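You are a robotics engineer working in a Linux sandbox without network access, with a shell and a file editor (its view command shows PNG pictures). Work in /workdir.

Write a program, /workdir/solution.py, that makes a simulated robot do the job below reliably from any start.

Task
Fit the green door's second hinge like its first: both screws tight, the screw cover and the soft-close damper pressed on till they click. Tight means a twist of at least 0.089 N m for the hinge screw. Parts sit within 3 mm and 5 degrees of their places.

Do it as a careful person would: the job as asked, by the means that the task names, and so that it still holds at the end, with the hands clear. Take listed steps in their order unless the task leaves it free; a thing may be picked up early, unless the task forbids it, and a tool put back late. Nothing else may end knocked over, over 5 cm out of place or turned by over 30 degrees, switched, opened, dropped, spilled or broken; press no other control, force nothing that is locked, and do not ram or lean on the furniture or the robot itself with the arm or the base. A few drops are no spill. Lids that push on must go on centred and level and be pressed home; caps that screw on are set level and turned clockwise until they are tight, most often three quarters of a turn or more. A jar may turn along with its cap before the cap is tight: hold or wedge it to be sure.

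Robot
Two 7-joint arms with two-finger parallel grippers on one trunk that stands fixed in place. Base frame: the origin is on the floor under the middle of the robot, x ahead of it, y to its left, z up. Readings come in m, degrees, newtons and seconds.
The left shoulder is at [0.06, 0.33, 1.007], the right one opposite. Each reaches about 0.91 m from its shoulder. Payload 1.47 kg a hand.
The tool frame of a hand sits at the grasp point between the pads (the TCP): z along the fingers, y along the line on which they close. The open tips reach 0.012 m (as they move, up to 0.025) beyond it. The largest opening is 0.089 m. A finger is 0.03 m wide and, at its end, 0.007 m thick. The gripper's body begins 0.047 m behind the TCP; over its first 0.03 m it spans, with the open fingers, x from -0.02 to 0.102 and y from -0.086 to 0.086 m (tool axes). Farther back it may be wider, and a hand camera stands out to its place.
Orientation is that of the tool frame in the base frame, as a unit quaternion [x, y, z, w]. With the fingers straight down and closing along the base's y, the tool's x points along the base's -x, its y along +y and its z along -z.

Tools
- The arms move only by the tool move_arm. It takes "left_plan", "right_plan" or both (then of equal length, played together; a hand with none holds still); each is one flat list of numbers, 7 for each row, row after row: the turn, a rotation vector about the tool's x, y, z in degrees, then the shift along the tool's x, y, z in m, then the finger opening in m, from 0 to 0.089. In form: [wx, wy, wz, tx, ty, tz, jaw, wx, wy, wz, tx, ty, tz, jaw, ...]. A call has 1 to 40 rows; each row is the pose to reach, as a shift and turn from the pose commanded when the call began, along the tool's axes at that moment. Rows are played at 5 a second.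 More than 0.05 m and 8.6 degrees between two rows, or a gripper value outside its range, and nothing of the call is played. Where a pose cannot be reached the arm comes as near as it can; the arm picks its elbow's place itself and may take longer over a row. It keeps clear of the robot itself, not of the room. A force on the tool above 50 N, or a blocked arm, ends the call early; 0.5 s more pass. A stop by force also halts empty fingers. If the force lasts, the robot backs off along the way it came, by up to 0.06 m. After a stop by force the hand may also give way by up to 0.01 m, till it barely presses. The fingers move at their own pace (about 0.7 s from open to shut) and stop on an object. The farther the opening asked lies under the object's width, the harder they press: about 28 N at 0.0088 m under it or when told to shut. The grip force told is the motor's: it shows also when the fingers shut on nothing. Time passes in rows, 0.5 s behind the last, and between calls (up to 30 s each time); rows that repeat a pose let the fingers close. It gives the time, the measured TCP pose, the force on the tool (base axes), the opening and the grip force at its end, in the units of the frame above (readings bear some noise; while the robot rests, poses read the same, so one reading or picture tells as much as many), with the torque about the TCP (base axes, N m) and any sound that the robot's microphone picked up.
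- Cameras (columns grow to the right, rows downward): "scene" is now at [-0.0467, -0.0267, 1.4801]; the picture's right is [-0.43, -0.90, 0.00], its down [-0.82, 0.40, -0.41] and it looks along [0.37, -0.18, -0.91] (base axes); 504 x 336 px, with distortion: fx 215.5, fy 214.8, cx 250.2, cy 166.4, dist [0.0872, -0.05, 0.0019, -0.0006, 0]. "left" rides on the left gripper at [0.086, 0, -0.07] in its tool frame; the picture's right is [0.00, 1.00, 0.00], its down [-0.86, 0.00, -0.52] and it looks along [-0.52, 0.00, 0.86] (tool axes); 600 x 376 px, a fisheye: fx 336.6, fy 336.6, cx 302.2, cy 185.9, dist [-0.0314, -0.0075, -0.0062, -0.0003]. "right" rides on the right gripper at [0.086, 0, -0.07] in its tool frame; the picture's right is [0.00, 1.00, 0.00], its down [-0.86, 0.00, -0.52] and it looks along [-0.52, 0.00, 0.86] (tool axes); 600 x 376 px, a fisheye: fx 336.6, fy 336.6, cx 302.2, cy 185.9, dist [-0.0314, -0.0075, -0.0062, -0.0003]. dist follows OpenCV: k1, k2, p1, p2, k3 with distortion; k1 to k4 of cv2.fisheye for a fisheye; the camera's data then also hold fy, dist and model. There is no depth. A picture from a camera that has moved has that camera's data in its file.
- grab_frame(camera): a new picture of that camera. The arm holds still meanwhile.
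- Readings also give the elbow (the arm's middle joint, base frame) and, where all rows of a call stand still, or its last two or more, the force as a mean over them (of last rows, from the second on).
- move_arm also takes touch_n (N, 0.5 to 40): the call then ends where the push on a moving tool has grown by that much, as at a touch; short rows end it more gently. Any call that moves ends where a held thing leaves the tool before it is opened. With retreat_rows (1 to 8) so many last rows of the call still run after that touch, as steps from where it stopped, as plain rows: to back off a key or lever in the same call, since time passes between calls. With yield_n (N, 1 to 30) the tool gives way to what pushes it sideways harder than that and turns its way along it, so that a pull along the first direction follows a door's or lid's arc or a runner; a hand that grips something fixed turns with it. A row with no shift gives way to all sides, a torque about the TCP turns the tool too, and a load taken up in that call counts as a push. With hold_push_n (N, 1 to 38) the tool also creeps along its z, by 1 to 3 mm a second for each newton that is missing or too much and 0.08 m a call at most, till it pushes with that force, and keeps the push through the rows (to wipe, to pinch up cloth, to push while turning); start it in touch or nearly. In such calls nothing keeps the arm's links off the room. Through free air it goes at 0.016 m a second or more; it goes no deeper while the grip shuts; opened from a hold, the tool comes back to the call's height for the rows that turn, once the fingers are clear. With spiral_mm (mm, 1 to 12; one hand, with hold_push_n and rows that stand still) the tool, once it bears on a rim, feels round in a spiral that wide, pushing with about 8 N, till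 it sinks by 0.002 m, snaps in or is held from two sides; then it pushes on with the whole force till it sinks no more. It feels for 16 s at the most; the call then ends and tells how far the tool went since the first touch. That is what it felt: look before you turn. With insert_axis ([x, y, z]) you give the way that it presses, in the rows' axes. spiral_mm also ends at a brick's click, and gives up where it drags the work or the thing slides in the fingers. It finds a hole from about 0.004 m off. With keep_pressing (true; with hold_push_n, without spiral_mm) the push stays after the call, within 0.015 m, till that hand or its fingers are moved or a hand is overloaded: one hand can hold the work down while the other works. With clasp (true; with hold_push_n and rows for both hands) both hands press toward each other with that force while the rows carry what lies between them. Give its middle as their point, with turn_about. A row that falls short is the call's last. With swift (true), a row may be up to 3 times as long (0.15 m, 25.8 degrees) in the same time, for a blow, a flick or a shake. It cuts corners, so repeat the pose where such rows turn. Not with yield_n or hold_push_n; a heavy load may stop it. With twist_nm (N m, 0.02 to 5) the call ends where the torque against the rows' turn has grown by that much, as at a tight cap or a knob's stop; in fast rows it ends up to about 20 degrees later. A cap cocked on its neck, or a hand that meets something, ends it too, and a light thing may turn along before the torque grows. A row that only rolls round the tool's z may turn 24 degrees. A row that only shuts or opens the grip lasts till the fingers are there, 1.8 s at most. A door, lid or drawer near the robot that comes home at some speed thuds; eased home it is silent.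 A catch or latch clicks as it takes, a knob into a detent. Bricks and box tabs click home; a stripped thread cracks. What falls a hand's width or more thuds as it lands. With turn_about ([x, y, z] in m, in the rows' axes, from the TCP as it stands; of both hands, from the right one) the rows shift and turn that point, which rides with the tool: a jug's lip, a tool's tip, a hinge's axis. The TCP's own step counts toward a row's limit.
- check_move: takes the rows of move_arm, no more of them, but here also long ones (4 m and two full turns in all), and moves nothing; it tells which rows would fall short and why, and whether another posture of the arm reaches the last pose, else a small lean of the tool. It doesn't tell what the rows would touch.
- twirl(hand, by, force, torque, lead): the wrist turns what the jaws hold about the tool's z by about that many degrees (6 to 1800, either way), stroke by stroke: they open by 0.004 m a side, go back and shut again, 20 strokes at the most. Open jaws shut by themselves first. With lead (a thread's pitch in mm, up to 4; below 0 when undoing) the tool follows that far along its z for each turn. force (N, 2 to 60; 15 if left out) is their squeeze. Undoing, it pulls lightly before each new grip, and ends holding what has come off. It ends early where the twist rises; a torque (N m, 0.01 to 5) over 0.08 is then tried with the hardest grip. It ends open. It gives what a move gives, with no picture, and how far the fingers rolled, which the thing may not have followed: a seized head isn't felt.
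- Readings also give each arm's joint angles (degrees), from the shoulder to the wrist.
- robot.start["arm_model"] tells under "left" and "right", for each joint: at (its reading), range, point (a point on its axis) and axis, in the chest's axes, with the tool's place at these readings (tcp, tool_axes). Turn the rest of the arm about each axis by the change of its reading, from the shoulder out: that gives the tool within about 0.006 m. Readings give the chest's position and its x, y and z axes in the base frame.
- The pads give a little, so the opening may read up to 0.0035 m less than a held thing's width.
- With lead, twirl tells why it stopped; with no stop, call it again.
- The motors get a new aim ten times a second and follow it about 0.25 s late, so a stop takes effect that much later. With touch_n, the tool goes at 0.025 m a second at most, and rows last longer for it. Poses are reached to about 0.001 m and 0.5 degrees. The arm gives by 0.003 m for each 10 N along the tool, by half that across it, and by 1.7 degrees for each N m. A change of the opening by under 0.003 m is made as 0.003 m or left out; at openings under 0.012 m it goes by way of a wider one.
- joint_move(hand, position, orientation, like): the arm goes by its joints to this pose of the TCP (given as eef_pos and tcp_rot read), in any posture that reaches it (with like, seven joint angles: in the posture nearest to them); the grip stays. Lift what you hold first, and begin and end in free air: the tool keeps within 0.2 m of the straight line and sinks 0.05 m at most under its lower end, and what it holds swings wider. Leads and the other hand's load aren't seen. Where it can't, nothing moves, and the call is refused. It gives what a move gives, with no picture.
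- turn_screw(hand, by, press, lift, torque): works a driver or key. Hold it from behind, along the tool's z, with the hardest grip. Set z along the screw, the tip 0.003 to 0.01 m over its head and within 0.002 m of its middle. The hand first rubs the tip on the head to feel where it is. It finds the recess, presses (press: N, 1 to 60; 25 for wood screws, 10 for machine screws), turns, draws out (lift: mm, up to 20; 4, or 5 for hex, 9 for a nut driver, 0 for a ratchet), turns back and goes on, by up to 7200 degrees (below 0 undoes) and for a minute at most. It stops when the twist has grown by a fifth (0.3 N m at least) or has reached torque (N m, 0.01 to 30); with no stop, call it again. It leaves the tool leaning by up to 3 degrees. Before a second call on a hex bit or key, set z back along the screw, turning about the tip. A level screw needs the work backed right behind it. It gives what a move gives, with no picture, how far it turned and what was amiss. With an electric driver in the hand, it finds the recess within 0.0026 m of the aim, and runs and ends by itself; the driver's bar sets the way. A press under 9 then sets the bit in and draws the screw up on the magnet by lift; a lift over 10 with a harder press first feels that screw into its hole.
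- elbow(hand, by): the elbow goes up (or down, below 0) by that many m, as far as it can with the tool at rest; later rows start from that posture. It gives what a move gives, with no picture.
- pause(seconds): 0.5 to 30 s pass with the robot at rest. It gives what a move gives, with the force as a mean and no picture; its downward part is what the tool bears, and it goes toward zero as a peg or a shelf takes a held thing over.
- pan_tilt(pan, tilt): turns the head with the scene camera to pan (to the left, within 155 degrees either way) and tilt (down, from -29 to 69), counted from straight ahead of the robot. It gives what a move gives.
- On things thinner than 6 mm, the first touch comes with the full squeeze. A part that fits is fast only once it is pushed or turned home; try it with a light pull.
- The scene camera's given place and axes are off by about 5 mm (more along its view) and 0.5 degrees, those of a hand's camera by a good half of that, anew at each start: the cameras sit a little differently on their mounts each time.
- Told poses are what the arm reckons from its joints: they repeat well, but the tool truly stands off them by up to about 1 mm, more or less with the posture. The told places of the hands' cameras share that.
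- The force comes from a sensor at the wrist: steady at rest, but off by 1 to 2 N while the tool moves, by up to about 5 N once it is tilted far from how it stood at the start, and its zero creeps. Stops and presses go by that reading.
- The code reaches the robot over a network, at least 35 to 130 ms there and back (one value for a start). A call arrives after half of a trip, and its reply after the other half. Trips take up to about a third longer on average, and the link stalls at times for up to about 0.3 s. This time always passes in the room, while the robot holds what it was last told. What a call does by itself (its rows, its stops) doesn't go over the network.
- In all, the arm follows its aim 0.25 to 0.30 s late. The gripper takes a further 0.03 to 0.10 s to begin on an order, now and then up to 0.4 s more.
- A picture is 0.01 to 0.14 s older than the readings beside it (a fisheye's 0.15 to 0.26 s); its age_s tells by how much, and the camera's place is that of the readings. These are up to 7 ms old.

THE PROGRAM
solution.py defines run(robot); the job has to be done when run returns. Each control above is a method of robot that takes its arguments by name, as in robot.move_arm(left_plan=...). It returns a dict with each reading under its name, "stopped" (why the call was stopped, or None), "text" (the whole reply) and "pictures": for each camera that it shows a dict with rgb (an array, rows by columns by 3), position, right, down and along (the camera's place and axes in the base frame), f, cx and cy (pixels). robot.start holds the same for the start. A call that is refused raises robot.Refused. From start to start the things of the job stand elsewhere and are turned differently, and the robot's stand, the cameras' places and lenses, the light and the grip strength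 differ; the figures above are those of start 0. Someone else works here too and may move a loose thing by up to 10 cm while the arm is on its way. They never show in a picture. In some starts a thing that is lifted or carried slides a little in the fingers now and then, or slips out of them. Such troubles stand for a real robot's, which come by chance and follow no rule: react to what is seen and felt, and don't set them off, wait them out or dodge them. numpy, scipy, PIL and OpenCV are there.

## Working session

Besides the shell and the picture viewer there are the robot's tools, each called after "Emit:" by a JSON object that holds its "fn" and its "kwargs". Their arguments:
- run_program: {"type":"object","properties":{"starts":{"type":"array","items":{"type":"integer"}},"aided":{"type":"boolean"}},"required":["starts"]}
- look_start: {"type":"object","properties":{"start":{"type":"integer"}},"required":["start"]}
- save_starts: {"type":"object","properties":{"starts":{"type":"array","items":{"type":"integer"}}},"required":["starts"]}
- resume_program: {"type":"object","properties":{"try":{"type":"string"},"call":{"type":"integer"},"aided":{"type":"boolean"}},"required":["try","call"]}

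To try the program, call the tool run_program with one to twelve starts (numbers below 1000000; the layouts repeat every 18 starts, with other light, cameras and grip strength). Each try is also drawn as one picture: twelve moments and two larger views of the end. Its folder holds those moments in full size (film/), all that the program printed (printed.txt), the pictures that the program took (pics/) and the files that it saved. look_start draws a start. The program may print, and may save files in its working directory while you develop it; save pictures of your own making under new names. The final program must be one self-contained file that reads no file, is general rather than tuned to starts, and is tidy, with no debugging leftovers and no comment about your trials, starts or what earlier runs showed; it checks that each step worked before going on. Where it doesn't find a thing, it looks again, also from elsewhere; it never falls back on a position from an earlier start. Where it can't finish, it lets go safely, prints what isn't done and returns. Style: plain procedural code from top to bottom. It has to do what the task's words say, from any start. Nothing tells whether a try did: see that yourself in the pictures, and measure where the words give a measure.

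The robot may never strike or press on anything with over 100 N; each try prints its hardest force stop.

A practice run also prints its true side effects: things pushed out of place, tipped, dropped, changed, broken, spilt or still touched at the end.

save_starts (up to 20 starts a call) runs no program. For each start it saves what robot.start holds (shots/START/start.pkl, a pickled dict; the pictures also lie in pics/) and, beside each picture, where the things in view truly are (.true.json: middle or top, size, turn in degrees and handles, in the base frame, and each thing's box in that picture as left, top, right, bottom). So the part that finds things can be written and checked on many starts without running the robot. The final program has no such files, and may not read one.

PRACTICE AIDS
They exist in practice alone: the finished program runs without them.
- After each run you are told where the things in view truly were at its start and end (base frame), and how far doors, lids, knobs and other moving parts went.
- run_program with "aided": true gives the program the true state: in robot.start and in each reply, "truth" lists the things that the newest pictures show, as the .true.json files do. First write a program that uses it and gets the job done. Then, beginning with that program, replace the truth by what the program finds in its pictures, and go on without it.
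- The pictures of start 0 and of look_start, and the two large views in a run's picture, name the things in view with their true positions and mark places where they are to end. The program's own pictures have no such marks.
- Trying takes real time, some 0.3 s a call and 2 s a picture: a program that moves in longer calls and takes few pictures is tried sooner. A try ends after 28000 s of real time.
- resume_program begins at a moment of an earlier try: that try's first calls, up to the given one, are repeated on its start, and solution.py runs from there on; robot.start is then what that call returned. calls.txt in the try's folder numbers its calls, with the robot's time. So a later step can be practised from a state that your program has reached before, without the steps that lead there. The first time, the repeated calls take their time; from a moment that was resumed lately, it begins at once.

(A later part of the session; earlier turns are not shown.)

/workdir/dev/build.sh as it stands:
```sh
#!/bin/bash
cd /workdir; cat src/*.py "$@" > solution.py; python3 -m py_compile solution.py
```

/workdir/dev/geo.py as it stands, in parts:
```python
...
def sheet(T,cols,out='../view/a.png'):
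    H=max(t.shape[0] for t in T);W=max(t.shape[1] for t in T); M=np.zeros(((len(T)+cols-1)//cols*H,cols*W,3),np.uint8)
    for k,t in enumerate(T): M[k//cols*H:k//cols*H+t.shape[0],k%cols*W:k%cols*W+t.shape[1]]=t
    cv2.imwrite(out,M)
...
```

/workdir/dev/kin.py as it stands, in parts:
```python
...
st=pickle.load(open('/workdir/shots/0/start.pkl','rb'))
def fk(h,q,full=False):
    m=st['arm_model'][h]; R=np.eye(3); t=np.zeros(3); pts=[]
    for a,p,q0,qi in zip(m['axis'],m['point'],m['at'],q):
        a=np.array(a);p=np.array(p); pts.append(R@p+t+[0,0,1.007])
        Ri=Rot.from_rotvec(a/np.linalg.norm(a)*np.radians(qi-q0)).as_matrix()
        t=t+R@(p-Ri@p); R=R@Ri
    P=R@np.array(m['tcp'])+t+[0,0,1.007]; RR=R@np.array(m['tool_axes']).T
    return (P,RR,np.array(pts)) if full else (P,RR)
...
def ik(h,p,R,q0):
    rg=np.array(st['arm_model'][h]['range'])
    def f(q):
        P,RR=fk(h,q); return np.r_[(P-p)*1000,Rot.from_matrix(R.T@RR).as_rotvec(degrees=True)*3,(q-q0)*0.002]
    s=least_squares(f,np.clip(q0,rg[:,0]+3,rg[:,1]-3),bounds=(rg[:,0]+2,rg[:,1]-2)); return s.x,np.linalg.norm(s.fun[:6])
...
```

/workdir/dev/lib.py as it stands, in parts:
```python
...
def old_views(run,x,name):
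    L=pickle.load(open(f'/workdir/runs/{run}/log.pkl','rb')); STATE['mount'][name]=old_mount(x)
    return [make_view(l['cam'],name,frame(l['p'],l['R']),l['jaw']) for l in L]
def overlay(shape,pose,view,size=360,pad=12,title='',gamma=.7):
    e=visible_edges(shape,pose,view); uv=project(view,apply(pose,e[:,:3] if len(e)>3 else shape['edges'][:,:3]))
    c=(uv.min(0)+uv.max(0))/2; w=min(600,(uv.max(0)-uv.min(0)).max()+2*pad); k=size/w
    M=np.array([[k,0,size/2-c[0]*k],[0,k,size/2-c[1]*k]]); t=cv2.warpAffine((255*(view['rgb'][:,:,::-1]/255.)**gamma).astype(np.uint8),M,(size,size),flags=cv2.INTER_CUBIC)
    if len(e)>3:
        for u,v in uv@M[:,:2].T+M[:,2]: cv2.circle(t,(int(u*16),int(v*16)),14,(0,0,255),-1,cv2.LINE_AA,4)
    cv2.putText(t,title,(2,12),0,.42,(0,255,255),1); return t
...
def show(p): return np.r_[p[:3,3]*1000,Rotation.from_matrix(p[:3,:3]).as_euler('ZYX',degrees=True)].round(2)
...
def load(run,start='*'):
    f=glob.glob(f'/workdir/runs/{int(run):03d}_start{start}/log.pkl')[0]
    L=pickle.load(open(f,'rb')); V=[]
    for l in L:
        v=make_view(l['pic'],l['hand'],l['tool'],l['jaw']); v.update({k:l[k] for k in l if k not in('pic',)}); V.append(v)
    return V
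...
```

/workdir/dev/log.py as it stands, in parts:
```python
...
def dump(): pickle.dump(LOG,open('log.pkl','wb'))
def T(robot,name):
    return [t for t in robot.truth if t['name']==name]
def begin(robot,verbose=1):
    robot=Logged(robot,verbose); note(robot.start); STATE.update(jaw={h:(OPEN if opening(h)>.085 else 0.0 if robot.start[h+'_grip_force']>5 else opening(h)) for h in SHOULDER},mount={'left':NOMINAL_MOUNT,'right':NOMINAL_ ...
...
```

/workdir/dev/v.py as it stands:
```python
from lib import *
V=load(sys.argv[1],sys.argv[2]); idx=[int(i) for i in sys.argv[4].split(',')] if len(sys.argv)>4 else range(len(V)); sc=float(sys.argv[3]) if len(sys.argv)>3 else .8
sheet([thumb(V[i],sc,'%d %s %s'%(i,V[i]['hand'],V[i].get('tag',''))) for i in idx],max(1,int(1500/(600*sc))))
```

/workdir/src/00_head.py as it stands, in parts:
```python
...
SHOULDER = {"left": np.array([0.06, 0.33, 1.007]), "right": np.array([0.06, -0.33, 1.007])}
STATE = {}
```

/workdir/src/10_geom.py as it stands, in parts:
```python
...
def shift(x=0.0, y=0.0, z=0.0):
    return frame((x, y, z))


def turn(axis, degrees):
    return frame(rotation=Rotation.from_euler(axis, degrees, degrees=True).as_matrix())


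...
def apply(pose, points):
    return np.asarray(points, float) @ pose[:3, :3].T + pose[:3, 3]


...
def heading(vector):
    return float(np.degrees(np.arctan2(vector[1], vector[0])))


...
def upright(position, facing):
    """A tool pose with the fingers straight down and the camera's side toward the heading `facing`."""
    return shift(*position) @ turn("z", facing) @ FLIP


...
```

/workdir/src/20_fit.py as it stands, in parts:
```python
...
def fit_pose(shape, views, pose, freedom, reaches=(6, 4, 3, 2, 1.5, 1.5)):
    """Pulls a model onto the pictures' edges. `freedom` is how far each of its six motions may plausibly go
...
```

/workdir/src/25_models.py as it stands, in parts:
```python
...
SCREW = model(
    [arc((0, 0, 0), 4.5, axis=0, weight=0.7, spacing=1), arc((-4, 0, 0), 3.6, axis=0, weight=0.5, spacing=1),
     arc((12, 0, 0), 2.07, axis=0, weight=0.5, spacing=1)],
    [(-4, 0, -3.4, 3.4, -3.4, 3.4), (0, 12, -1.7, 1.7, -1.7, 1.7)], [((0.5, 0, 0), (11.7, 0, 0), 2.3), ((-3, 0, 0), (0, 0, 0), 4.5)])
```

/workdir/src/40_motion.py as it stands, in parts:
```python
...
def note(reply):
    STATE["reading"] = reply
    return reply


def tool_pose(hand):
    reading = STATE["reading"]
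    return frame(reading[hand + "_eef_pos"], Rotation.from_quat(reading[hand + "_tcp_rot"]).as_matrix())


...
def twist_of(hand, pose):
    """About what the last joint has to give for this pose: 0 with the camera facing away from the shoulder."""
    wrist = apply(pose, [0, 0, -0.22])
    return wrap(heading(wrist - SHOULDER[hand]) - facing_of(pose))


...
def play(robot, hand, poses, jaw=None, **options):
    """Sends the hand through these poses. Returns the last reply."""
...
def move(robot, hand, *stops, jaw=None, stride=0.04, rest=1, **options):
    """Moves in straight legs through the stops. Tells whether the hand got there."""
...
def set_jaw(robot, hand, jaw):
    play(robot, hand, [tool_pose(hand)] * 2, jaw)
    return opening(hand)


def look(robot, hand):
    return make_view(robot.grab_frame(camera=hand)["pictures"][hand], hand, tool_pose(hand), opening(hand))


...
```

Emit:
{"fn": "resume_program", "kwargs": {"try": "008_start0", "call": 25, "aided": true}}

```text
start 0: the program ran to its end; ended at 55 s after 18 calls; force stops 0; side effects: none; picture: runs/010_start0/film.png
truly, at the start (base frame, m): loose cup hinge middle [0.297, -0.238, 0.752], turned -15.0 degrees; hinge screw middle [0.351, -0.068, 0.743], turned -113.0 degrees; hinge screw middle [0.357, -0.134, 0.743], turned -34.0 degrees; hinge screw cover middle [0.274, -0.059, 0.745], turned 12.0 degrees; soft-close damper middle [0.282, 0.062, 0.751], turned 137.0 degrees; electric cross screwdriver middle [0.469, -0.235, 0.899], turned -91.0 degrees; way bar (green end pushed in: it drives in; red: o middle [0.464, -0.235, 0.848], slid to 0.005 (shut -0.005, open 0.005); electric cross screwdriver shaft middle [0.47, -0.235, 0.795], turned to 0.0 degrees (shut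 0.0, open 360.0); tool block middle [0.47, -0.235, 0.775], turned -91.0 degrees; hinge leaflet middle [0.709, -0.015, 0.873], turned -90.0 degrees; handover label middle [0.433, 0.335, 0.8], turned -90.0 degrees; label feeder middle [0.473, 0.335, 0.77], turned -90.0 degrees
truly, at the end (base frame, m): loose cup hinge middle [0.387, -0.055, 0.766], turned -90.0 degrees; hinge screw middle [0.351, -0.068, 0.743], turned -113.0 degrees; hinge screw middle [0.357, -0.134, 0.743], turned -34.0 degrees; hinge screw cover middle [0.274, -0.059, 0.745], turned 12.0 degrees; soft-close damper middle [0.282, 0.062, 0.751], turned 137.0 degrees; way bar (green end pushed in: it drives in; red: o middle [0.464, -0.235, 0.848], slid to 0.005 (shut -0.005, open 0.005); electric cross screwdriver shaft middle [0.47, -0.235, 0.795], turned to 0.0 degrees (shut 0.0, open 360.0); electric cross screwdriver middle [0.469, -0.235, 0.899], turned -91.0 degrees; tool block middle [0.47, -0.235, 0.775], turned -91.0 degrees; hinge leaflet middle [0.709, -0.015, 0.873], turned -90.0 degrees; handover box right front ear middle [0.277, 0.508, 0.741], turned to -0.0 degrees (shut 90.0, open 0.0); handover box front wall middle [0.276, 0.61, 0.741], turned to 0.0 degrees (shut 90.0, open 0.0); handover box right outer wall middle [0.357, 0.497, 0.741], turned to -0.0 degrees (shut 90.0, open 0.0); handover box right wall top middle [0.357, 0.464, 0.741], turned to -0.0 degrees (shut 90.0, open 0.0); handover box right inner wall middle [0.357, 0.432, 0.741], turned to -0.0 degrees (shut 90.0, open 0.0); handover box middle [0.357, 0.61, 0.741], turned -90.0 degrees
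truly, parts that move: way bar (green end pushed in: it drives in; red: o slides from -5 (shut) to 5 (open) mm: 5 at the start, 5 to 5 on the way, 5 at the end; electric cross screwdriver shaft turns from 0 (shut) to 360 (open) degrees: 0 at the start, 0 to 0 on the way, 0 at the end; handover box right front ear turns from 90 (shut) to 0 (open) degrees: -0 at the start, -0 to -0 on the way, -0 at the end; handover box front wall turns from 90 (shut) to 0 (open) degrees: 0 at the start, 0 to 0 on the way, 0 at the end; handover box right outer wall turns from 90 (shut) to 0 (open) degrees: -0 at the start, -0 to -0 on the way, -0 at the end; handover box right wall top turns from 90 (shut) to 0 (open) degrees: -0 at the start, -0 to -0 on the way, -0 at the end; handover box right inner wall turns from 90 (shut) to 0 (open) degrees: -0 at the start, -0 to -0 on the way, -0 at the end; handover box right back ear turns from 90 (shut) to 0 (open) degrees: 0 at the start, 0 to 0 on the way, 0 at the end
#1 t36 move_arm r {'touch_n': 4} p[384.1 -54.3 804.2] f-0 tilt18.9 F[ 0.  -0.1 -0.8] T[ 0.03  0.01 -0.01] jaw16.0 g28 
#2 pic 0 right 
#3 t37 move_arm r {'touch_n': 4} p[383.5 -54.7 800.2] f-0 tilt18.9 F[-0.1  0.1 -0.7] T[ 0.   -0.02  0.01] jaw16.0 g28 
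#4 pic 1 right 
#5 t38 move_arm r {'touch_n': 4} p[384.5 -55.2 796.7] f-0 tilt18.9 F[-0.1 -0.2 -0.5] T[ 0.04 -0.01  0.  ] jaw16.0 g28 
#6 pic 2 right 
#7 t39 move_arm r {'touch_n': 4} p[383.7 -55.3 792.8] f-0 tilt18.6 F[ 1.9  0.9 -0.3] T[ 0.03 -0.06  0.02] jaw16.0 g28 
#8 pic 3 right 
#9 t41 move_arm r {'touch_n': 4} p[383.9 -55.2 789. ] f-0 tilt18.8 F[0.4 0.5 0.2] T[-0.01 -0.04  0.02] jaw16.0 g28 stopped in row 2 (right hand): the force on the tool changed by as much as was asked; the commanded pose now lies on the row's line, as far along as the tool got
     {'stopped in row 2 (right hand)': "the force on the tool changed by as much as was asked; the commanded pose now lies on the row's line, as far along as the tool got"}
#10 pic 4 right 
#11 t50 move_arm r {'hold_push_n': 8, 'insert_axis': [0.3215325290706679, 0.002967771203825926, 0.9468938826940967], 'spiral_mm': 3} p[381.7 -55.6 785.1] f0 tilt17.3 F[ 0.  -0.4  0.3] T[ 0.02  0.03 -0.01] jaw16.0 g28 stopped in row 8 (right hand): it sank and bears again, or is held from two sides; the commanded pose is now the measured one
     {'the right tool went since the first touch': [-0.0023, -0.0005, -0.0037], 'stopped in row 8 (right hand)': 'it sank and bears again, or is held from two sides; the commanded pose is now the measured one'}
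t: 50.5
left_eef_pos: [0.2498, 0.5199, 1.1002]
left_tcp_rot: [0.924, 0.382, 0.0, 0.0]
left_force: [0.2, 0.0, 0.1]
left_mean force: [0.11, -0.05, 0.03]
left_wrist_torque: [-0.01, 0.03, 0.0]
left_gripper_width: 0.0887
left_grip_force: 0.2
left_joint angles: [-45.9, -40.2, 0.6, 129.4, 0.4, 90.8, -0.5]

#12 pic 5 right 
#13 t52 move_arm r  p[381.7 -55.6 785.1] f0 tilt17.3 F[ 0.  -0.3 -0.3] T[0.05 0.01 0.  ] jaw39.2 g0 
#14 pic 6 right 
#15 t53 move_arm r  p[381.8 -55.3 825.3] f0 tilt17.2 F[-0.5  0.1 -0.2] T[-0.01 -0.06  0.  ] jaw39.6 g0 
#16 pic 7 right 
[{'name': 'loose cup hinge', 'centre': [0.387, -0.055, 0.766], 'size': [0.062, 0.092, 0.032], 'yaw': -90.0, 'tilt': 8, 'foot_top_z': [0.744, 0.789]}]
#17 t55 move_arm r  p[419.3 -55.4 849.7] f0 tilt0.3 F[-0.3  0.  -0.1] T[ 0.02 -0.03  0.  ] jaw39.6 g0 
#18 pic 8 right
```

```bash
cd /workdir/dev && python3 v.py 10 0
```

```text
(no output)
```

View /workdir/view/a.png

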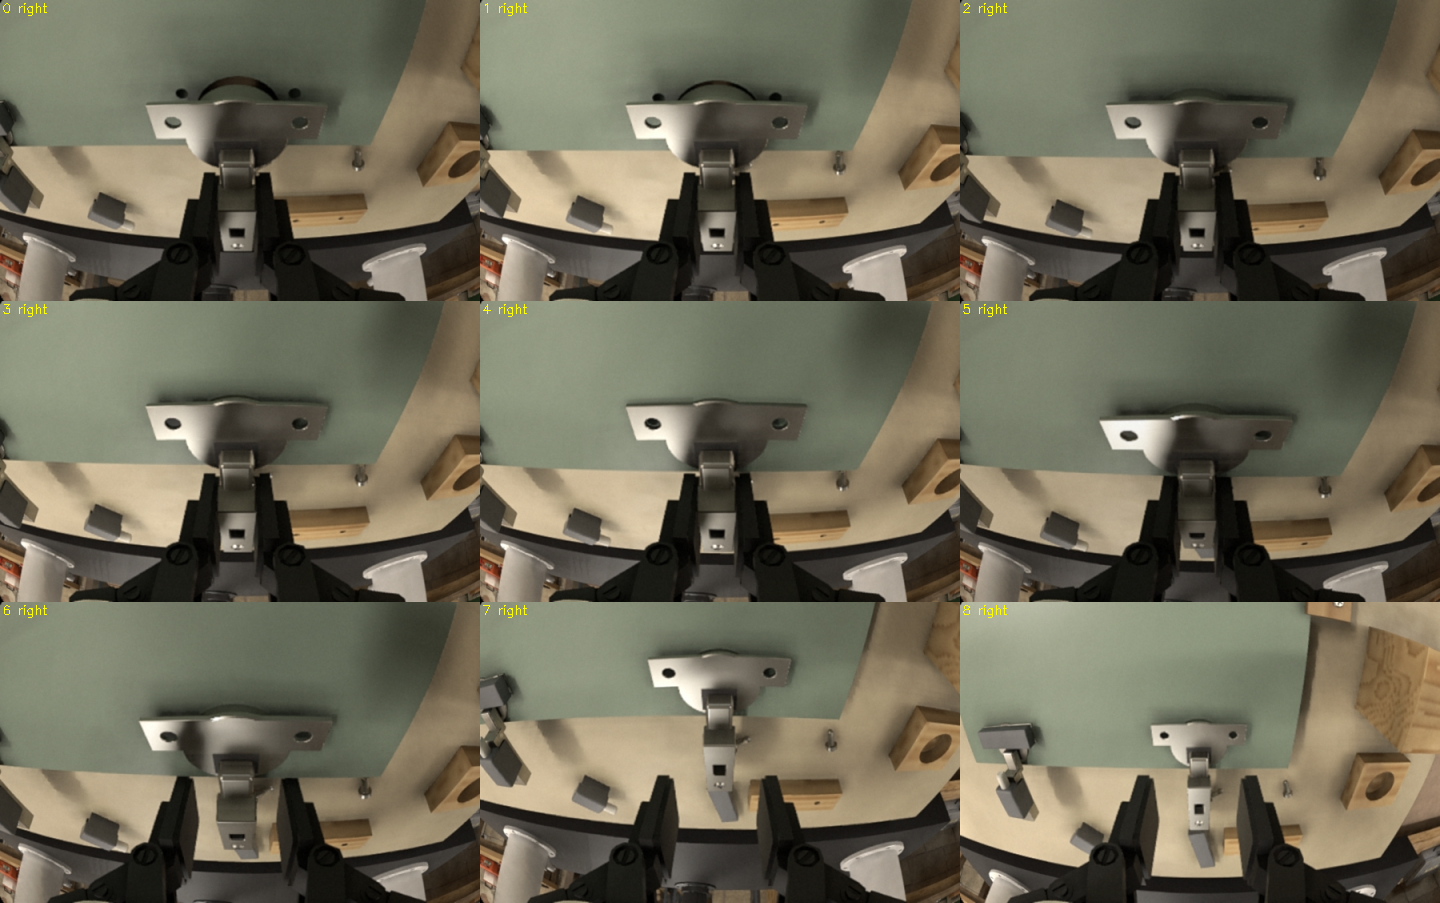

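```bash
cd /workdir && tail -20 runs/010_start0/calls.txt | tr '\n' ';'; cat > dev/ex4.py <<'E'
def run(robot):
    robot=begin(robot,1)
    try: go(robot)
    finally: dump()
def go(robot):
    h='right'
    set_jaw(robot,h,.03); look(robot,h); print(T(robot,'loose cup hinge'))
    move(robot,h,shift(0,0,.04)@tool_pose(h)); look(robot,h); print(T(robot,'loose cup hinge'))
    move(robot,h,upright((.4147+.017,-.055,.81),0),jaw=0); look(robot,h)
    move(robot,h,upright((.4147+.017,-.055,.78),0),touch_n=4); look(robot,h); print(T(robot,'loose cup hinge'))
    play(robot,h,[tool_pose(h)]*10,hold_push_n=15); look(robot,h); print(T(robot,'loose cup hinge'))
    move(robot,h,upright((.4147+.017,-.055,.84),0),jaw=.05); look(robot,h); print(T(robot,'loose cup hinge'))
E
dev/build.sh dev/log.py dev/ex4.py
```

```text
24 34.7 s move_arm;25 34.8 s grab_frame;26 35.8 s move_arm;27 35.9 s grab_frame;28 37.0 s move_arm;29 37.1 s grab_frame;30 38.1 s move_arm;31 38.2 s grab_frame;32 39.3 s move_arm;33 39.4 s grab_frame;34 40.6 s move_arm;35 40.7 s grab_frame;36 50.5 s move_arm;37 50.6 s grab_frame;38 51.9 s move_arm;39 52.0 s grab_frame;40 53.2 s move_arm;41 53.4 s grab_frame;42 54.8 s move_arm;43 54.9 s grab_frame;
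```

Emit:
{"fn": "resume_program", "kwargs": {"try": "010_start0", "call": 35, "aided": true}}

```text
start 0: the program ran to its end; ended at 51 s after 12 calls; force stops 0; side effects: none; picture: runs/011_start0/film.png
truly, at the start (base frame, m): loose cup hinge middle [0.297, -0.238, 0.752], turned -15.0 degrees; hinge screw middle [0.351, -0.068, 0.743], turned -113.0 degrees; hinge screw middle [0.357, -0.134, 0.743], turned -34.0 degrees; hinge screw cover middle [0.274, -0.059, 0.745], turned 12.0 degrees; soft-close damper middle [0.282, 0.062, 0.751], turned 137.0 degrees; electric cross screwdriver middle [0.469, -0.235, 0.899], turned -91.0 degrees; way bar (green end pushed in: it drives in; red: o middle [0.464, -0.235, 0.848], slid to 0.005 (shut -0.005, open 0.005); electric cross screwdriver shaft middle [0.47, -0.235, 0.795], turned to 0.0 degrees (shut 0.0, open 360.0); tool block middle [0.47, -0.235, 0.775], turned -91.0 degrees; hinge leaflet middle [0.709, -0.015, 0.873], turned -90.0 degrees; handover label middle [0.433, 0.335, 0.8], turned -90.0 degrees; label feeder middle [0.473, 0.335, 0.77], turned -90.0 degrees
truly, at the end (base frame, m): loose cup hinge middle [0.388, -0.055, 0.767], turned -90.0 degrees; hinge screw middle [0.351, -0.068, 0.743], turned -113.0 degrees; hinge screw middle [0.357, -0.134, 0.743], turned -34.0 degrees; hinge screw cover middle [0.274, -0.059, 0.745], turned 12.0 degrees; soft-close damper middle [0.282, 0.062, 0.751], turned 137.0 degrees; way bar (green end pushed in: it drives in; red: o middle [0.464, -0.235, 0.848], slid to 0.005 (shut -0.005, open 0.005); electric cross screwdriver shaft middle [0.47, -0.235, 0.795], turned to 0.0 degrees (shut 0.0, open 360.0); tool block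 middle [0.47, -0.235, 0.775], turned -91.0 degrees; electric cross screwdriver middle [0.469, -0.235, 0.899], turned -91.0 degrees; hinge leaflet middle [0.709, -0.015, 0.873], turned -90.0 degrees; handover box right front ear middle [0.277, 0.508, 0.741], turned to -0.0 degrees (shut 90.0, open 0.0); handover box front wall middle [0.276, 0.61, 0.741], turned to 0.0 degrees (shut 90.0, open 0.0); handover box right outer wall middle [0.357, 0.497, 0.741], turned to -0.0 degrees (shut 90.0, open 0.0); handover box right wall top middle [0.357, 0.464, 0.741], turned to -0.0 degrees (shut 90.0, open 0.0); handover box right inner wall middle [0.357, 0.432, 0.741], turned to -0.0 degrees (shut 90.0, open 0.0); handover box middle [0.357, 0.61, 0.741], turned -90.0 degrees
truly, parts that move: way bar (green end pushed in: it drives in; red: o slides from -5 (shut) to 5 (open) mm: 5 at the start, 5 to 5 on the way, 5 at the end; electric cross screwdriver shaft turns from 0 (shut) to 360 (open) degrees: 0 at the start, 0 to 0 on the way, 0 at the end; handover box right front ear turns from 90 (shut) to 0 (open) degrees: -0 at the start, -0 to -0 on the way, -0 at the end; handover box front wall turns from 90 (shut) to 0 (open) degrees: 0 at the start, 0 to 0 on the way, 0 at the end; handover box right outer wall turns from 90 (shut) to 0 (open) degrees: -0 at the start, -0 to -0 on the way, -0 at the end; handover box right wall top turns from 90 (shut) to 0 (open) degrees: -0 at the start, -0 to -0 on the way, -0 at the end; handover box right inner wall turns from 90 (shut) to 0 (open) degrees: -0 at the start, -0 to -0 on the way, -0 at the end; handover box right back ear turns from 90 (shut) to 0 (open) degrees: 0 at the start, 0 to 0 on the way, 0 at the end
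#1 t42 move_arm r  p[383.9 -55.3 789. ] f-0 tilt18.8 F[0.1 0.2 0. ] T[-0.02  0.01  0.  ] jaw29.5 g0 
#2 pic 0 right 
[{'name': 'loose cup hinge', 'centre': [0.388, -0.055, 0.767], 'size': [0.062, 0.092, 0.032], 'yaw': -90.0, 'tilt': 0, 'foot_top_z': [0.751, 0.783]}]
#3 t43 move_arm r  p[383.7 -54.9 829.7] f-0 tilt18.8 F[ 0.1  0.2 -0.2] T[-0.02  0.03  0.  ] jaw29.5 g0 
#4 pic 1 right 
[{'name': 'loose cup hinge', 'centre': [0.388, -0.055, 0.767], 'size': [0.062, 0.092, 0.032], 'yaw': -90.0, 'tilt': 0, 'foot_top_z': [0.751, 0.783]}]
#5 t45 move_arm r  p[432.  -55.6 809. ] f0 tilt0.5 F[-0.3 -0.2  0.1] T[ 0.02 -0.04 -0.01] jaw0.0 g20 
#6 pic 2 right 
#7 t47 move_arm r {'touch_n': 4} p[432.8 -54.1 788.3] f-0 tilt0.3 F[-0.7 -0.5  1.1] T[0.08 0.   0.  ] jaw0.0 g22 stopped in row 2 (right hand): the force on the tool changed by as much as was asked; the commanded pose now lies on the row's line, as far along as the tool got
     {'stopped in row 2 (right hand)': "the force on the tool changed by as much as was asked; the commanded pose now lies on the row's line, as far along as the tool got"}
#8 pic 3 right 
[{'name': 'loose cup hinge', 'centre': [0.388, -0.055, 0.767], 'size': [0.062, 0.092, 0.032], 'yaw': -90.0, 'tilt': 0, 'foot_top_z': [0.751, 0.783]}]
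#9 t50 move_arm r {'hold_push_n': 15} p[433.3 -54.  788.3] f-0 tilt0.3 F[-4.5 -3.2 15.9] T[-0.06  0.25  0.04] jaw0.0 g22 
#10 pic 4 right 
[{'name': 'loose cup hinge', 'centre': [0.388, -0.055, 0.767], 'size': [0.062, 0.092, 0.032], 'yaw': -90.0, 'tilt': 0, 'foot_top_z': [0.751, 0.783]}]
#11 t51 move_arm r  p[430.6 -55.5 832.7] f-0 tilt0.3 F[-0.2 -0.1 -0.2] T[ 0.02 -0.04 -0.01] jaw49.7 g0 
#12 pic 5 right 
[{'name': 'loose cup hinge', 'centre': [0.388, -0.055, 0.767], 'size': [0.062, 0.092, 0.032], 'yaw': -90.0, 'tilt': 0, 'foot_top_z': [0.751, 0.783]}]
```

```bash
cd /workdir/dev
cat > t.py <<'E'
from lib import *
A=old_views('003_start0',np.load('x003_tool.npy'),'a')
T=[]
for c in((.351,-.068),(.357,-.134)):
    V=[A[i] for i in(23,24,27,28,29,30,31)]
    best=max((fit_pose(SCREW,V,shift(*c,.7434)@turn('z',a)@turn('y',12)@shift(-.002),(2,2,1,0,3,10),(4,3,2,1.5)) for a in range(0,360,30)),key=lambda r:r[1])
    print(show(best[0]),best[1]); T+=[overlay(SCREW,best[0],v,200,pad=6) for v in V]
sheet(T,7)
E
python3 t.py
```

```text
[349.86 -66.03 743.86 -62.05  12.23  -0.43] 0.42627095081094846
[ 353.49 -134.89  744.09   20.34   11.22   -1.85] 0.4203947059784412
```

View /workdir/view/a.png

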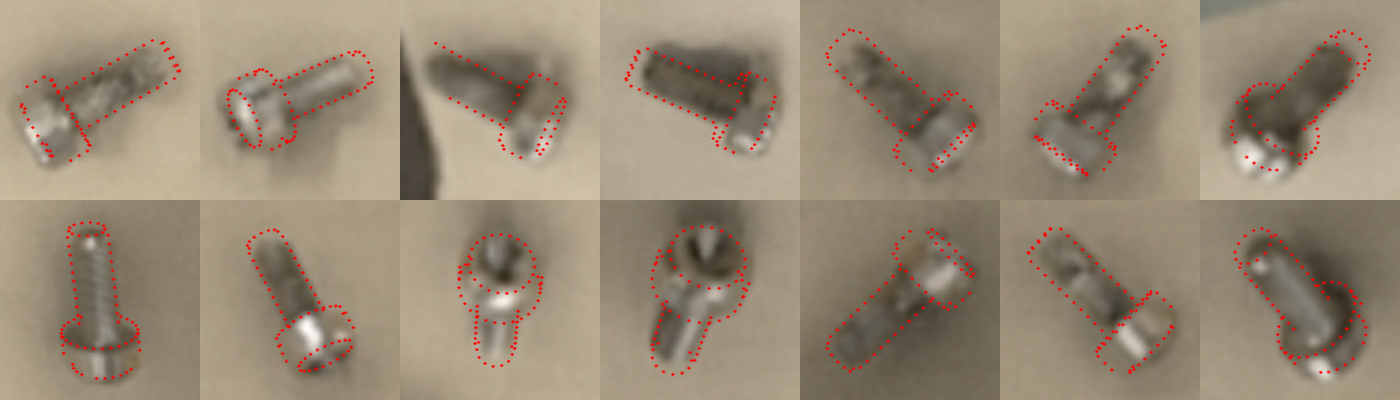

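```bash
cd /workdir/dev && cat > t.py <<'E'
from lib import *
import kin
print(kin.st['arm_model']['left']['range'])
def path(h,poses,q):
    for P in poses:
        q,e=kin.ik(h,P[:3,3],P[:3,:3],q)
    return q,e
for pos in[(.36,-.02,.85),(.36,.05,.85),(.42,.0,.86),(.33,.0,.85)]:
  for f in(-90,-110,-70):
    A=upright(pos,f); B=A@turn('y',78)
    q0=np.array([-heading(np.array(pos)-SHOULDER['left']),-20,0,100,0,75,-twist_of('left',A)])
    q,e=kin.ik('left',A[:3,3],A[:3,:3],q0); qa=q.copy()
    q,e=path('left',[A@turn('y',a) for a in np.linspace(0,78,11)],q)
    print(pos,f,B[:3,2].round(2),B[:3,0].round(2),qa.round(0),q.round(0),round(e,2),kin.fk('left',q,True)[2][[3,5]].round(2).ravel())
E
python3 t.py
```

```text
[[-175.0, 175.0], [-116.0, 118.0], [-175.0, 175.0], [-3.0, 181.0], [-175.0, 175.0], [-95.0, 178.0], [-175.0, 175.0]]
(0.36, -0.02, 0.85) -90 [ 0.   -0.98 -0.21] [ 0.   -0.21  0.98] [ 49.   8.  -0. 128.  -0.  44. -41.] [  31.   15.   -6.  147.  110.   73. -163.] 0.0 [0.17 0.27 1.28 0.34 0.21 0.97]
(0.36, -0.02, 0.85) -110 [-0.33 -0.92 -0.21] [-0.07 -0.2   0.98] [ 49.   8.  -0. 128.  -0.  44. -61.] [  22.   24.   -2.  133.   86.   80. -157.] 0.0 [0.21 0.27 1.25 0.41 0.2  0.97]
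(0.36, -0.02, 0.85) -70 [ 0.33 -0.92 -0.21] [ 0.07 -0.2   0.98] [ 49.   8.  -0. 128.  -0.  44. -21.] [  40.    9.   -6.  157.  141.   67. -170.] 0.0 [0.14 0.27 1.29 0.27 0.19 0.97]
(0.36, 0.05, 0.85) -90 [ 0.   -0.98 -0.21] [ 0.   -0.21  0.98] [ 43.  -1.  -0. 139.  -0.  42. -47.] [  33.   14.  -22.  152.   99.   80. -163.] 0.0 [0.17 0.28 1.28 0.34 0.28 0.97]
(0.36, 0.05, 0.85) -110 [-0.33 -0.92 -0.21] [-0.07 -0.2   0.98] [ 43.  -1.  -0. 139.  -0.  42. -67.] [  22.   22.  -13.  136.   78.   87. -159.] 0.0 [0.21 0.28 1.26 0.41 0.27 0.97]
(0.36, 0.05, 0.85) -70 [ 0.33 -0.92 -0.21] [ 0.07 -0.2   0.98] [ 43.  -1.  -0. 139.  -0.  42. -27.] [  44.    5.  -25.  164.  127.   73. -169.] 0.0 [0.13 0.29 1.29 0.27 0.26 0.97]
(0.42, 0.0, 0.86) -90 [ 0.   -0.98 -0.21] [ 0.   -0.21  0.98] [ 43.  11.  -0. 122.  -0.  47. -47.] [  17.   19.    0.  139.  101.   72. -158.] 0.0 [0.2  0.29 1.27 0.39 0.23 0.98]
(0.42, 0.0, 0.86) -110 [-0.33 -0.92 -0.21] [-0.07 -0.2   0.98] [ 43.  11.  -0. 122.  -0.  47. -67.] [  10.   28.    5.  123.   78.   80. -151.] 0.0 [0.24 0.29 1.24 0.46 0.23 0.98]
(0.42, 0.0, 0.86) -70 [ 0.33 -0.92 -0.21] [ 0.07 -0.2   0.98] [ 43.  11.  -0. 122.  -0.  47. -27.] [  27.   12.   -1.  150.  131.   66. -166.] 0.0 [0.16 0.28 1.28 0.32 0.21 0.98]
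(0.33, 0.0, 0.85) -90 [ 0.   -0.98 -0.21] [ 0.   -0.21  0.98] [ 51.   2.  -0. 136.  -0.  42. -39.] [  41.   12.  -19.  154.  110.   76. -165.] 0.0 [0.15 0.27 1.28 0.31 0.23 0.97]
(0.33, 0.0, 0.85) -110 [-0.33 -0.92 -0.21] [-0.07 -0.2   0.98] [ 51.   2.  -0. 136.  -0.  42. -59.] [  30.   20.  -12.  140.   86.   83. -160.] 0.0 [0.19 0.26 1.26 0.38 0.22 0.97]
(0.33, 0.0, 0.85) -70 [ 0.33 -0.92 -0.21] [ 0.07 -0.2   0.98] [ 51.   2.  -0. 136.  -0.  42. -19.] [  48.    5.  -15.  164.  142.   70. -172.] 0.0 [0.12 0.28 1.29 0.24 0.21 0.97]
```

```bash
cd /workdir/dev && cat > t.py <<'E'
from lib import *
import kin
for pos in[(.45,-.08,.87),(.45,0,.87),(.48,0,.87),(.42,-.05,.87),(.40,-.10,.87),(.45,.05,.87)]:
  az=heading(np.array(pos)-SHOULDER['left'])
  for f in(az,az-15,az-30):
    B=upright(pos,f)@turn('y',78)
    q,e=kin.ik('left',B[:3,3],B[:3,:3],np.array([-az,10,0,140,0,-50,0.]))
    print(pos,round(f),q.round(0),round(e,2),kin.fk('left',q,True)[2][[3,5]].round(2).ravel())
E
python3 t.py
```

```text
(0.45, -0.08, 0.87) -46 [ 46.  42.  -0. 139.  -0. -79.   0.] 0.0 [0.22 0.16 1.19 0.27 0.11 0.85]
(0.45, -0.08, 0.87) -61 [ 36.  43.  -2. 135. -27. -77.   2.] 0.0 [0.25 0.19 1.19 0.33 0.15 0.85]
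(0.45, -0.08, 0.87) -76 [ 30.  46.  -6. 125. -52. -75.  10.] 0.0 [0.28 0.21 1.17 0.4  0.17 0.85]
(0.45, 0, 0.87) -40 [ 40.  40.  -0. 149.  -0. -87.   0.] 0.0 [0.23 0.18 1.2  0.25 0.17 0.85]
(0.45, 0, 0.87) -55 [ 30.  41.  -3. 146. -28. -84.  -1.] 0.0 [0.26 0.22 1.2  0.3  0.21 0.85]
(0.45, 0, 0.87) -70 [ 23.  43.  -7. 137. -53. -81.   4.] 0.0 [0.28 0.24 1.19 0.37 0.24 0.85]
(0.48, 0, 0.87) -38 [ 38.  41.  -0. 145.  -0. -83.   0.] 0.0 [0.24 0.19 1.2  0.28 0.16 0.85]
(0.48, 0, 0.87) -53 [ 28.  41.  -3. 142. -27. -81.   0.] 0.0 [0.27 0.22 1.19 0.33 0.21 0.85]
(0.48, 0, 0.87) -68 [ 22.  44.  -6. 132. -52. -79.   6.] 0.0 [0.29 0.25 1.18 0.39 0.24 0.85]
(0.42, -0.05, 0.87) -47 [ 47.  40.  -0. 146.  -0. -85.   0.] 0.0 [0.22 0.16 1.2  0.24 0.14 0.85]
(0.42, -0.05, 0.87) -62 [ 36.  41.  -3. 143. -27. -83.  -0.] 0.0 [0.25 0.2  1.19 0.3  0.18 0.85]
(0.42, -0.05, 0.87) -77 [ 30.  43.  -7. 134. -52. -80.   5.] 0.0 [0.27 0.22 1.18 0.37 0.2  0.85]
(0.4, -0.1, 0.87) -52 [ 52.  41.  -0. 142.  -0. -81.   0.] 0.0 [0.2  0.15 1.19 0.24 0.1  0.85]
(0.4, -0.1, 0.87) -67 [ 41.  42.  -2. 139. -27. -79.   1.] 0.0 [0.24 0.18 1.19 0.3  0.14 0.85]
(0.4, -0.1, 0.87) -82 [ 35.  45.  -6. 129. -52. -77.   8.] 0.0 [0.26 0.19 1.18 0.37 0.16 0.85]
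(0.45, 0.05, 0.87) -36 [ 36.  40.  -0. 154.  -0. -92.   0.] 0.0 [0.25 0.2  1.2  0.24 0.2  0.85]
(0.45, 0.05, 0.87) -51 [ 25.  40.  -4. 151. -28. -89.  -3.] 0.0 [0.27 0.24 1.2  0.28 0.25 0.85]
(0.45, 0.05, 0.87) -66 [ 18.  41.  -8. 143. -54. -85.   0.] 0.0 [0.28 0.26 1.19 0.34 0.28 0.85]
```

```bash
cd /workdir && cat > dev/ex4.py <<'E'
def run(robot):
    robot=begin(robot,1)
    try: go(robot)
    finally: dump()
def go(robot):
    h='right'
    move(robot,h,upright((.43,-.055,1.04),0),upright((.469,-.235,1.04),-1),jaw=.07); look(robot,h)
    move(robot,h,upright((.469,-.235,.926),-1),touch_n=4); look(robot,h)
    set_jaw(robot,h,0); look(robot,h)
    move(robot,h,upright((.469,-.235,1.05),-1)); look(robot,h)
    move(robot,h,upright((.45,-.38,1.1),-1))
    h='left'
    S=shift(.35349,-.13489,.7441)@turn('z',20.3); c=apply(S,[.016,0,0]); f=20.3-180
    move(robot,h,upright((.36,.1,1.0),-120),upright((c[0],c[1],.84),f),jaw=.02); look(robot,h)
    move(robot,h,upright((c[0],c[1],.78),f)); look(robot,h)
    move(robot,h,upright((c[0],c[1],.76),f),touch_n=2); look(robot,h)
    move(robot,h,shift(0,0,.0008)@tool_pose(h))
    set_jaw(robot,h,0); look(robot,h)
    move(robot,h,upright((c[0],c[1],.87),f)); look(robot,h)
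    A=upright((.40,0,.87),-110)
    move(robot,h,A); look(robot,h)
    move(robot,h,A@turn('y',78)); look(robot,h); print(STATE['reading']['left_joint angles'])
    tip=apply(tool_pose(h),[.021,0,.022]); print(tip)
    move(robot,'right',upright((tip[0],tip[1],tip[2]+.18+.03),0)); look(robot,'right'); look(robot,'left')
    print(T(robot,'hinge screw'),T(robot,'electric cross screwdriver shaft'))
E
dev/build.sh dev/log.py dev/ex4.py
```

```text
(no output)
```

Emit:
{"fn": "resume_program", "kwargs": {"try": "011_start0", "call": 47, "aided": true}}

```text
start 0: the program ran to its end; ended at 87 s after 27 calls; force stops 0; side effects: dh screw1 is still touched; dh block power is still touched; picture: runs/012_start0/film.png
truly, at the start (base frame, m): loose cup hinge middle [0.297, -0.238, 0.752], turned -15.0 degrees; hinge screw middle [0.351, -0.068, 0.743], turned -113.0 degrees; hinge screw middle [0.357, -0.134, 0.743], turned -34.0 degrees; hinge screw cover middle [0.274, -0.059, 0.745], turned 12.0 degrees; soft-close damper middle [0.282, 0.062, 0.751], turned 137.0 degrees; electric cross screwdriver middle [0.469, -0.235, 0.899], turned -91.0 degrees; way bar (green end pushed in: it drives in; red: o middle [0.464, -0.235, 0.848], slid to 0.005 (shut -0.005, open 0.005); electric cross screwdriver shaft middle [0.47, -0.235, 0.795], turned to 0.0 degrees (shut 0.0, open 360.0); tool block middle [0.47, -0.235, 0.775], turned -91.0 degrees; hinge leaflet middle [0.709, -0.015, 0.873], turned -90.0 degrees; handover label middle [0.433, 0.335, 0.8], turned -90.0 degrees; label feeder middle [0.473, 0.335, 0.77], turned -90.0 degrees
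truly, at the end (base frame, m): loose cup hinge middle [0.388, -0.055, 0.767], turned -90.0 degrees; hinge screw middle [0.392, -0.023, 0.878], turned 61.0 degrees; hinge screw cover middle [0.274, -0.059, 0.745], turned 12.0 degrees; soft-close damper middle [0.282, 0.062, 0.751], turned 137.0 degrees; electric cross screwdriver middle [0.392, -0.024, 1.068], turned -90.0 degrees; way bar (green end pushed in: it drives in; red: o middle [0.387, -0.025, 1.018], slid to 0.005 (shut -0.005, open 0.005); electric cross screwdriver shaft middle [0.392, -0.025, 0.964], turned to 0.0 degrees (shut 0.0, open 360.0); tool block middle [0.469, -0.236, 0.775], turned -91.0 degrees; hinge leaflet middle [0.709, -0.015, 0.873], turned -90.0 degrees; handover label middle [0.433, 0.335, 0.8], turned -90.0 degrees; label feeder middle [0.473, 0.335, 0.77], turned -90.0 degrees
truly, parts that move: way bar (green end pushed in: it drives in; red: o slides from -5 (shut) to 5 (open) mm: 5 at the start, 5 to 5 on the way, 5 at the end; electric cross screwdriver shaft turns from 0 (shut) to 360 (open) degrees: 0 at the start, 0 to 0 on the way, 0 at the end; handover box right front ear turns from 90 (shut) to 0 (open) degrees: -0 at the start, -0 to -0 on the way, -0 at the end; handover box front wall turns from 90 (shut) to 0 (open) degrees: 0 at the start, 0 to 0 on the way, 0 at the end; handover box right outer wall turns from 90 (shut) to 0 (open) degrees: -0 at the start, -0 to -0 on the way, -0 at the end; handover box right wall top turns from 90 (shut) to 0 (open) degrees: -0 at the start, -0 to -0 on the way, -0 at the end; handover box right inner wall turns from 90 (shut) to 0 (open) degrees: -0 at the start, -0 to -0 on the way, -0 at the end; handover box right back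 ear turns from 90 (shut) to 0 (open) degrees: 0 at the start, 0 to 0 on the way, 0 at the end
#1 t54 move_arm r  p[ 469.5 -234.9 1040.4] f-1 tilt0.3 F[ 0.  -0.2  0. ] T[ 0.03  0.   -0.02] jaw69.7 g0 
#2 pic 0 right 
#3 t60 move_arm r {'touch_n': 4} p[ 469.8 -234.4  926.2] f-1 tilt0.3 F[-0.3  0.   0. ] T[ 0.01 -0.06  0.  ] jaw69.7 g0 
#4 pic 1 right 
#5 t62 move_arm r  p[ 469.3 -234.3  926.4] f-1 tilt0.3 F[-0.2 -0.3  0. ] T[ 0.04 -0.05 -0.01] jaw41.9 g28 
#6 pic 2 right 
#7 t64 move_arm r  p[ 469.4 -235.6 1050.1] f-1 tilt0.3 F[-0.3  0.  -3.1] T[ 0.03 -0.04  0.  ] jaw41.9 g28 
#8 pic 3 right 
#9 t65 move_arm r  p[ 448.9 -379.7 1099.4] f-1 tilt0.2 F[-0.2  0.1 -2.8] T[-0.01 -0.03 -0.01] jaw41.9 g28 
#10 t72 move_arm l  p[ 368.7 -129.4  839.8] f-159 tilt0.2 F[ 0.  -0.1  0. ] T[0.02 0.01 0.  ] jaw19.6 g0 
#11 pic 4 left 
#12 t73 move_arm l  p[ 368.5 -129.2  780. ] f-160 tilt0.2 F[ 0.2 -0.1  0. ] T[0.01 0.03 0.  ] jaw19.6 g0 
#13 pic 5 left 
#14 t75 move_arm l {'touch_n': 2} p[ 368.8 -129.8  765.2] f-159 tilt0.4 F[0.1 0.3 0.5] T[0.01 0.02 0.  ] jaw20.0 g0 stopped in row 2 (left hand): the force on the tool changed by as much as was asked; the commanded pose now lies on the row's line, as far along as the tool got
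     {'stopped in row 2 (left hand)': "the force on the tool changed by as much as was asked; the commanded pose now lies on the row's line, as far along as the tool got"}
#15 pic 6 left 
#16 t76 move_arm l  p[ 368.7 -130.3  766.3] f-159 tilt0.4 F[0.  0.1 0. ] T[-0.01  0.    0.  ] jaw19.6 g0 
#17 t77 move_arm l  p[ 368.7 -130.3  766.2] f-159 tilt0.4 F[0.  0.1 0.1] T[-0.01  0.    0.  ] jaw4.0 g26 
#18 pic 7 left 
#19 t79 move_arm l  p[ 368.3 -129.1  869.8] f-159 tilt0.3 F[ 0.  -0.2 -0.3] T[0.02 0.   0.  ] jaw4.0 g26 
#20 pic 8 left 
#21 t81 move_arm l  p[401.2   0.2 869.9] f-110 tilt0.3 F[ 0.1 -0.2  0. ] T[0.03 0.01 0.  ] jaw4.0 g25 
#22 pic 9 left 
#23 t84 move_arm l  p[400.   -0.3 870.1] f-110 tilt77.9 F[0.2 0.3 0. ] T[ 0.01 -0.03  0.01] jaw4.0 g26 
#24 pic 10 left 
[-8.0, 26.3, 24.9, 128.1, 74.0, 72.5, -149.9]
[ 0.3911 -0.0246  0.886 ]
#25 t87 move_arm r  p[ 391.7  -24.2 1095.7] f-0 tilt0.2 F[-0.1 -0.2 -3.1] T[ 0.03 -0.03  0.  ] jaw41.9 g28 
#26 pic 11 right 
#27 pic 12 left 
[{'name': 'hinge screw', 'centre': [0.392, -0.023, 0.878], 'size': [0.009, 0.009, 0.016], 'yaw': 61.0, 'tilt': 0, 'foot_top_z': [0.87, 0.886]}] [{'name': 'electric cross screwdriver shaft', 'centre': [0.392, -0.025, 0.964], 'moves': 'turns', 'axis': [0.0, 0.01, 1.0], 'pivot': [0.392, -0.025, 0.915], 'now': 0.0, 'shut_open': [0.0, 360.0]}]
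```

```bash
cd /workdir/dev && python3 v.py 12 0 .8 0,2,3,4,5,6,7,8,9,10,11,12
```

```text
(no output)
```

View /workdir/view/a.png

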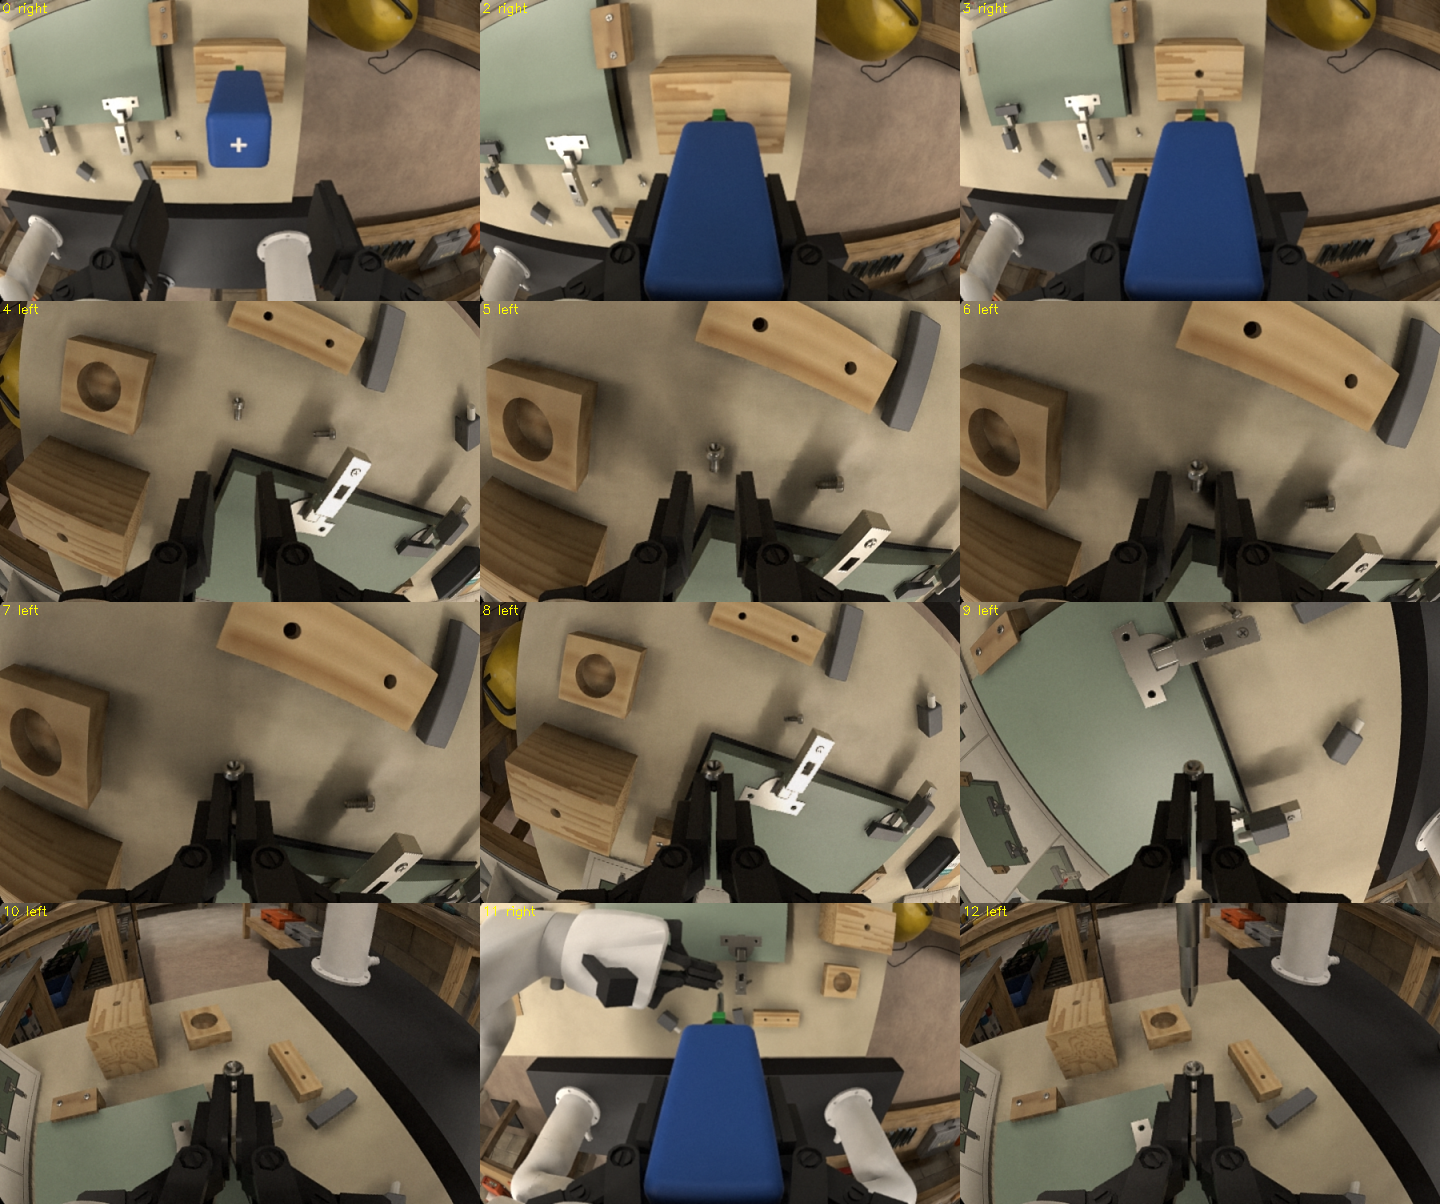

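```bash
cd /workdir
cat > dev/ex4.py <<'E'
def run(robot):
    robot=begin(robot,1)
    try: go(robot)
    finally: dump()
def go(robot):
    def both():
        look(robot,'right'); look(robot,'left'); print([(t['centre'],t['tilt']) for t in T(robot,'hinge screw')],[(t['pivot'],t['axis'],t['now']) for t in T(robot,'electric cross screwdriver shaft')])
    move(robot,'right',shift(0,.0015,-.024)@tool_pose('right')); both()
    note(robot.turn_screw(hand='right',by=360,press=5,lift=0)); both()
    set_jaw(robot,'left',.025); both()
    move(robot,'right',shift(0,0,.03)@tool_pose('right')); both()
E
dev/build.sh dev/log.py dev/ex4.py
```

```text
(no output)
```

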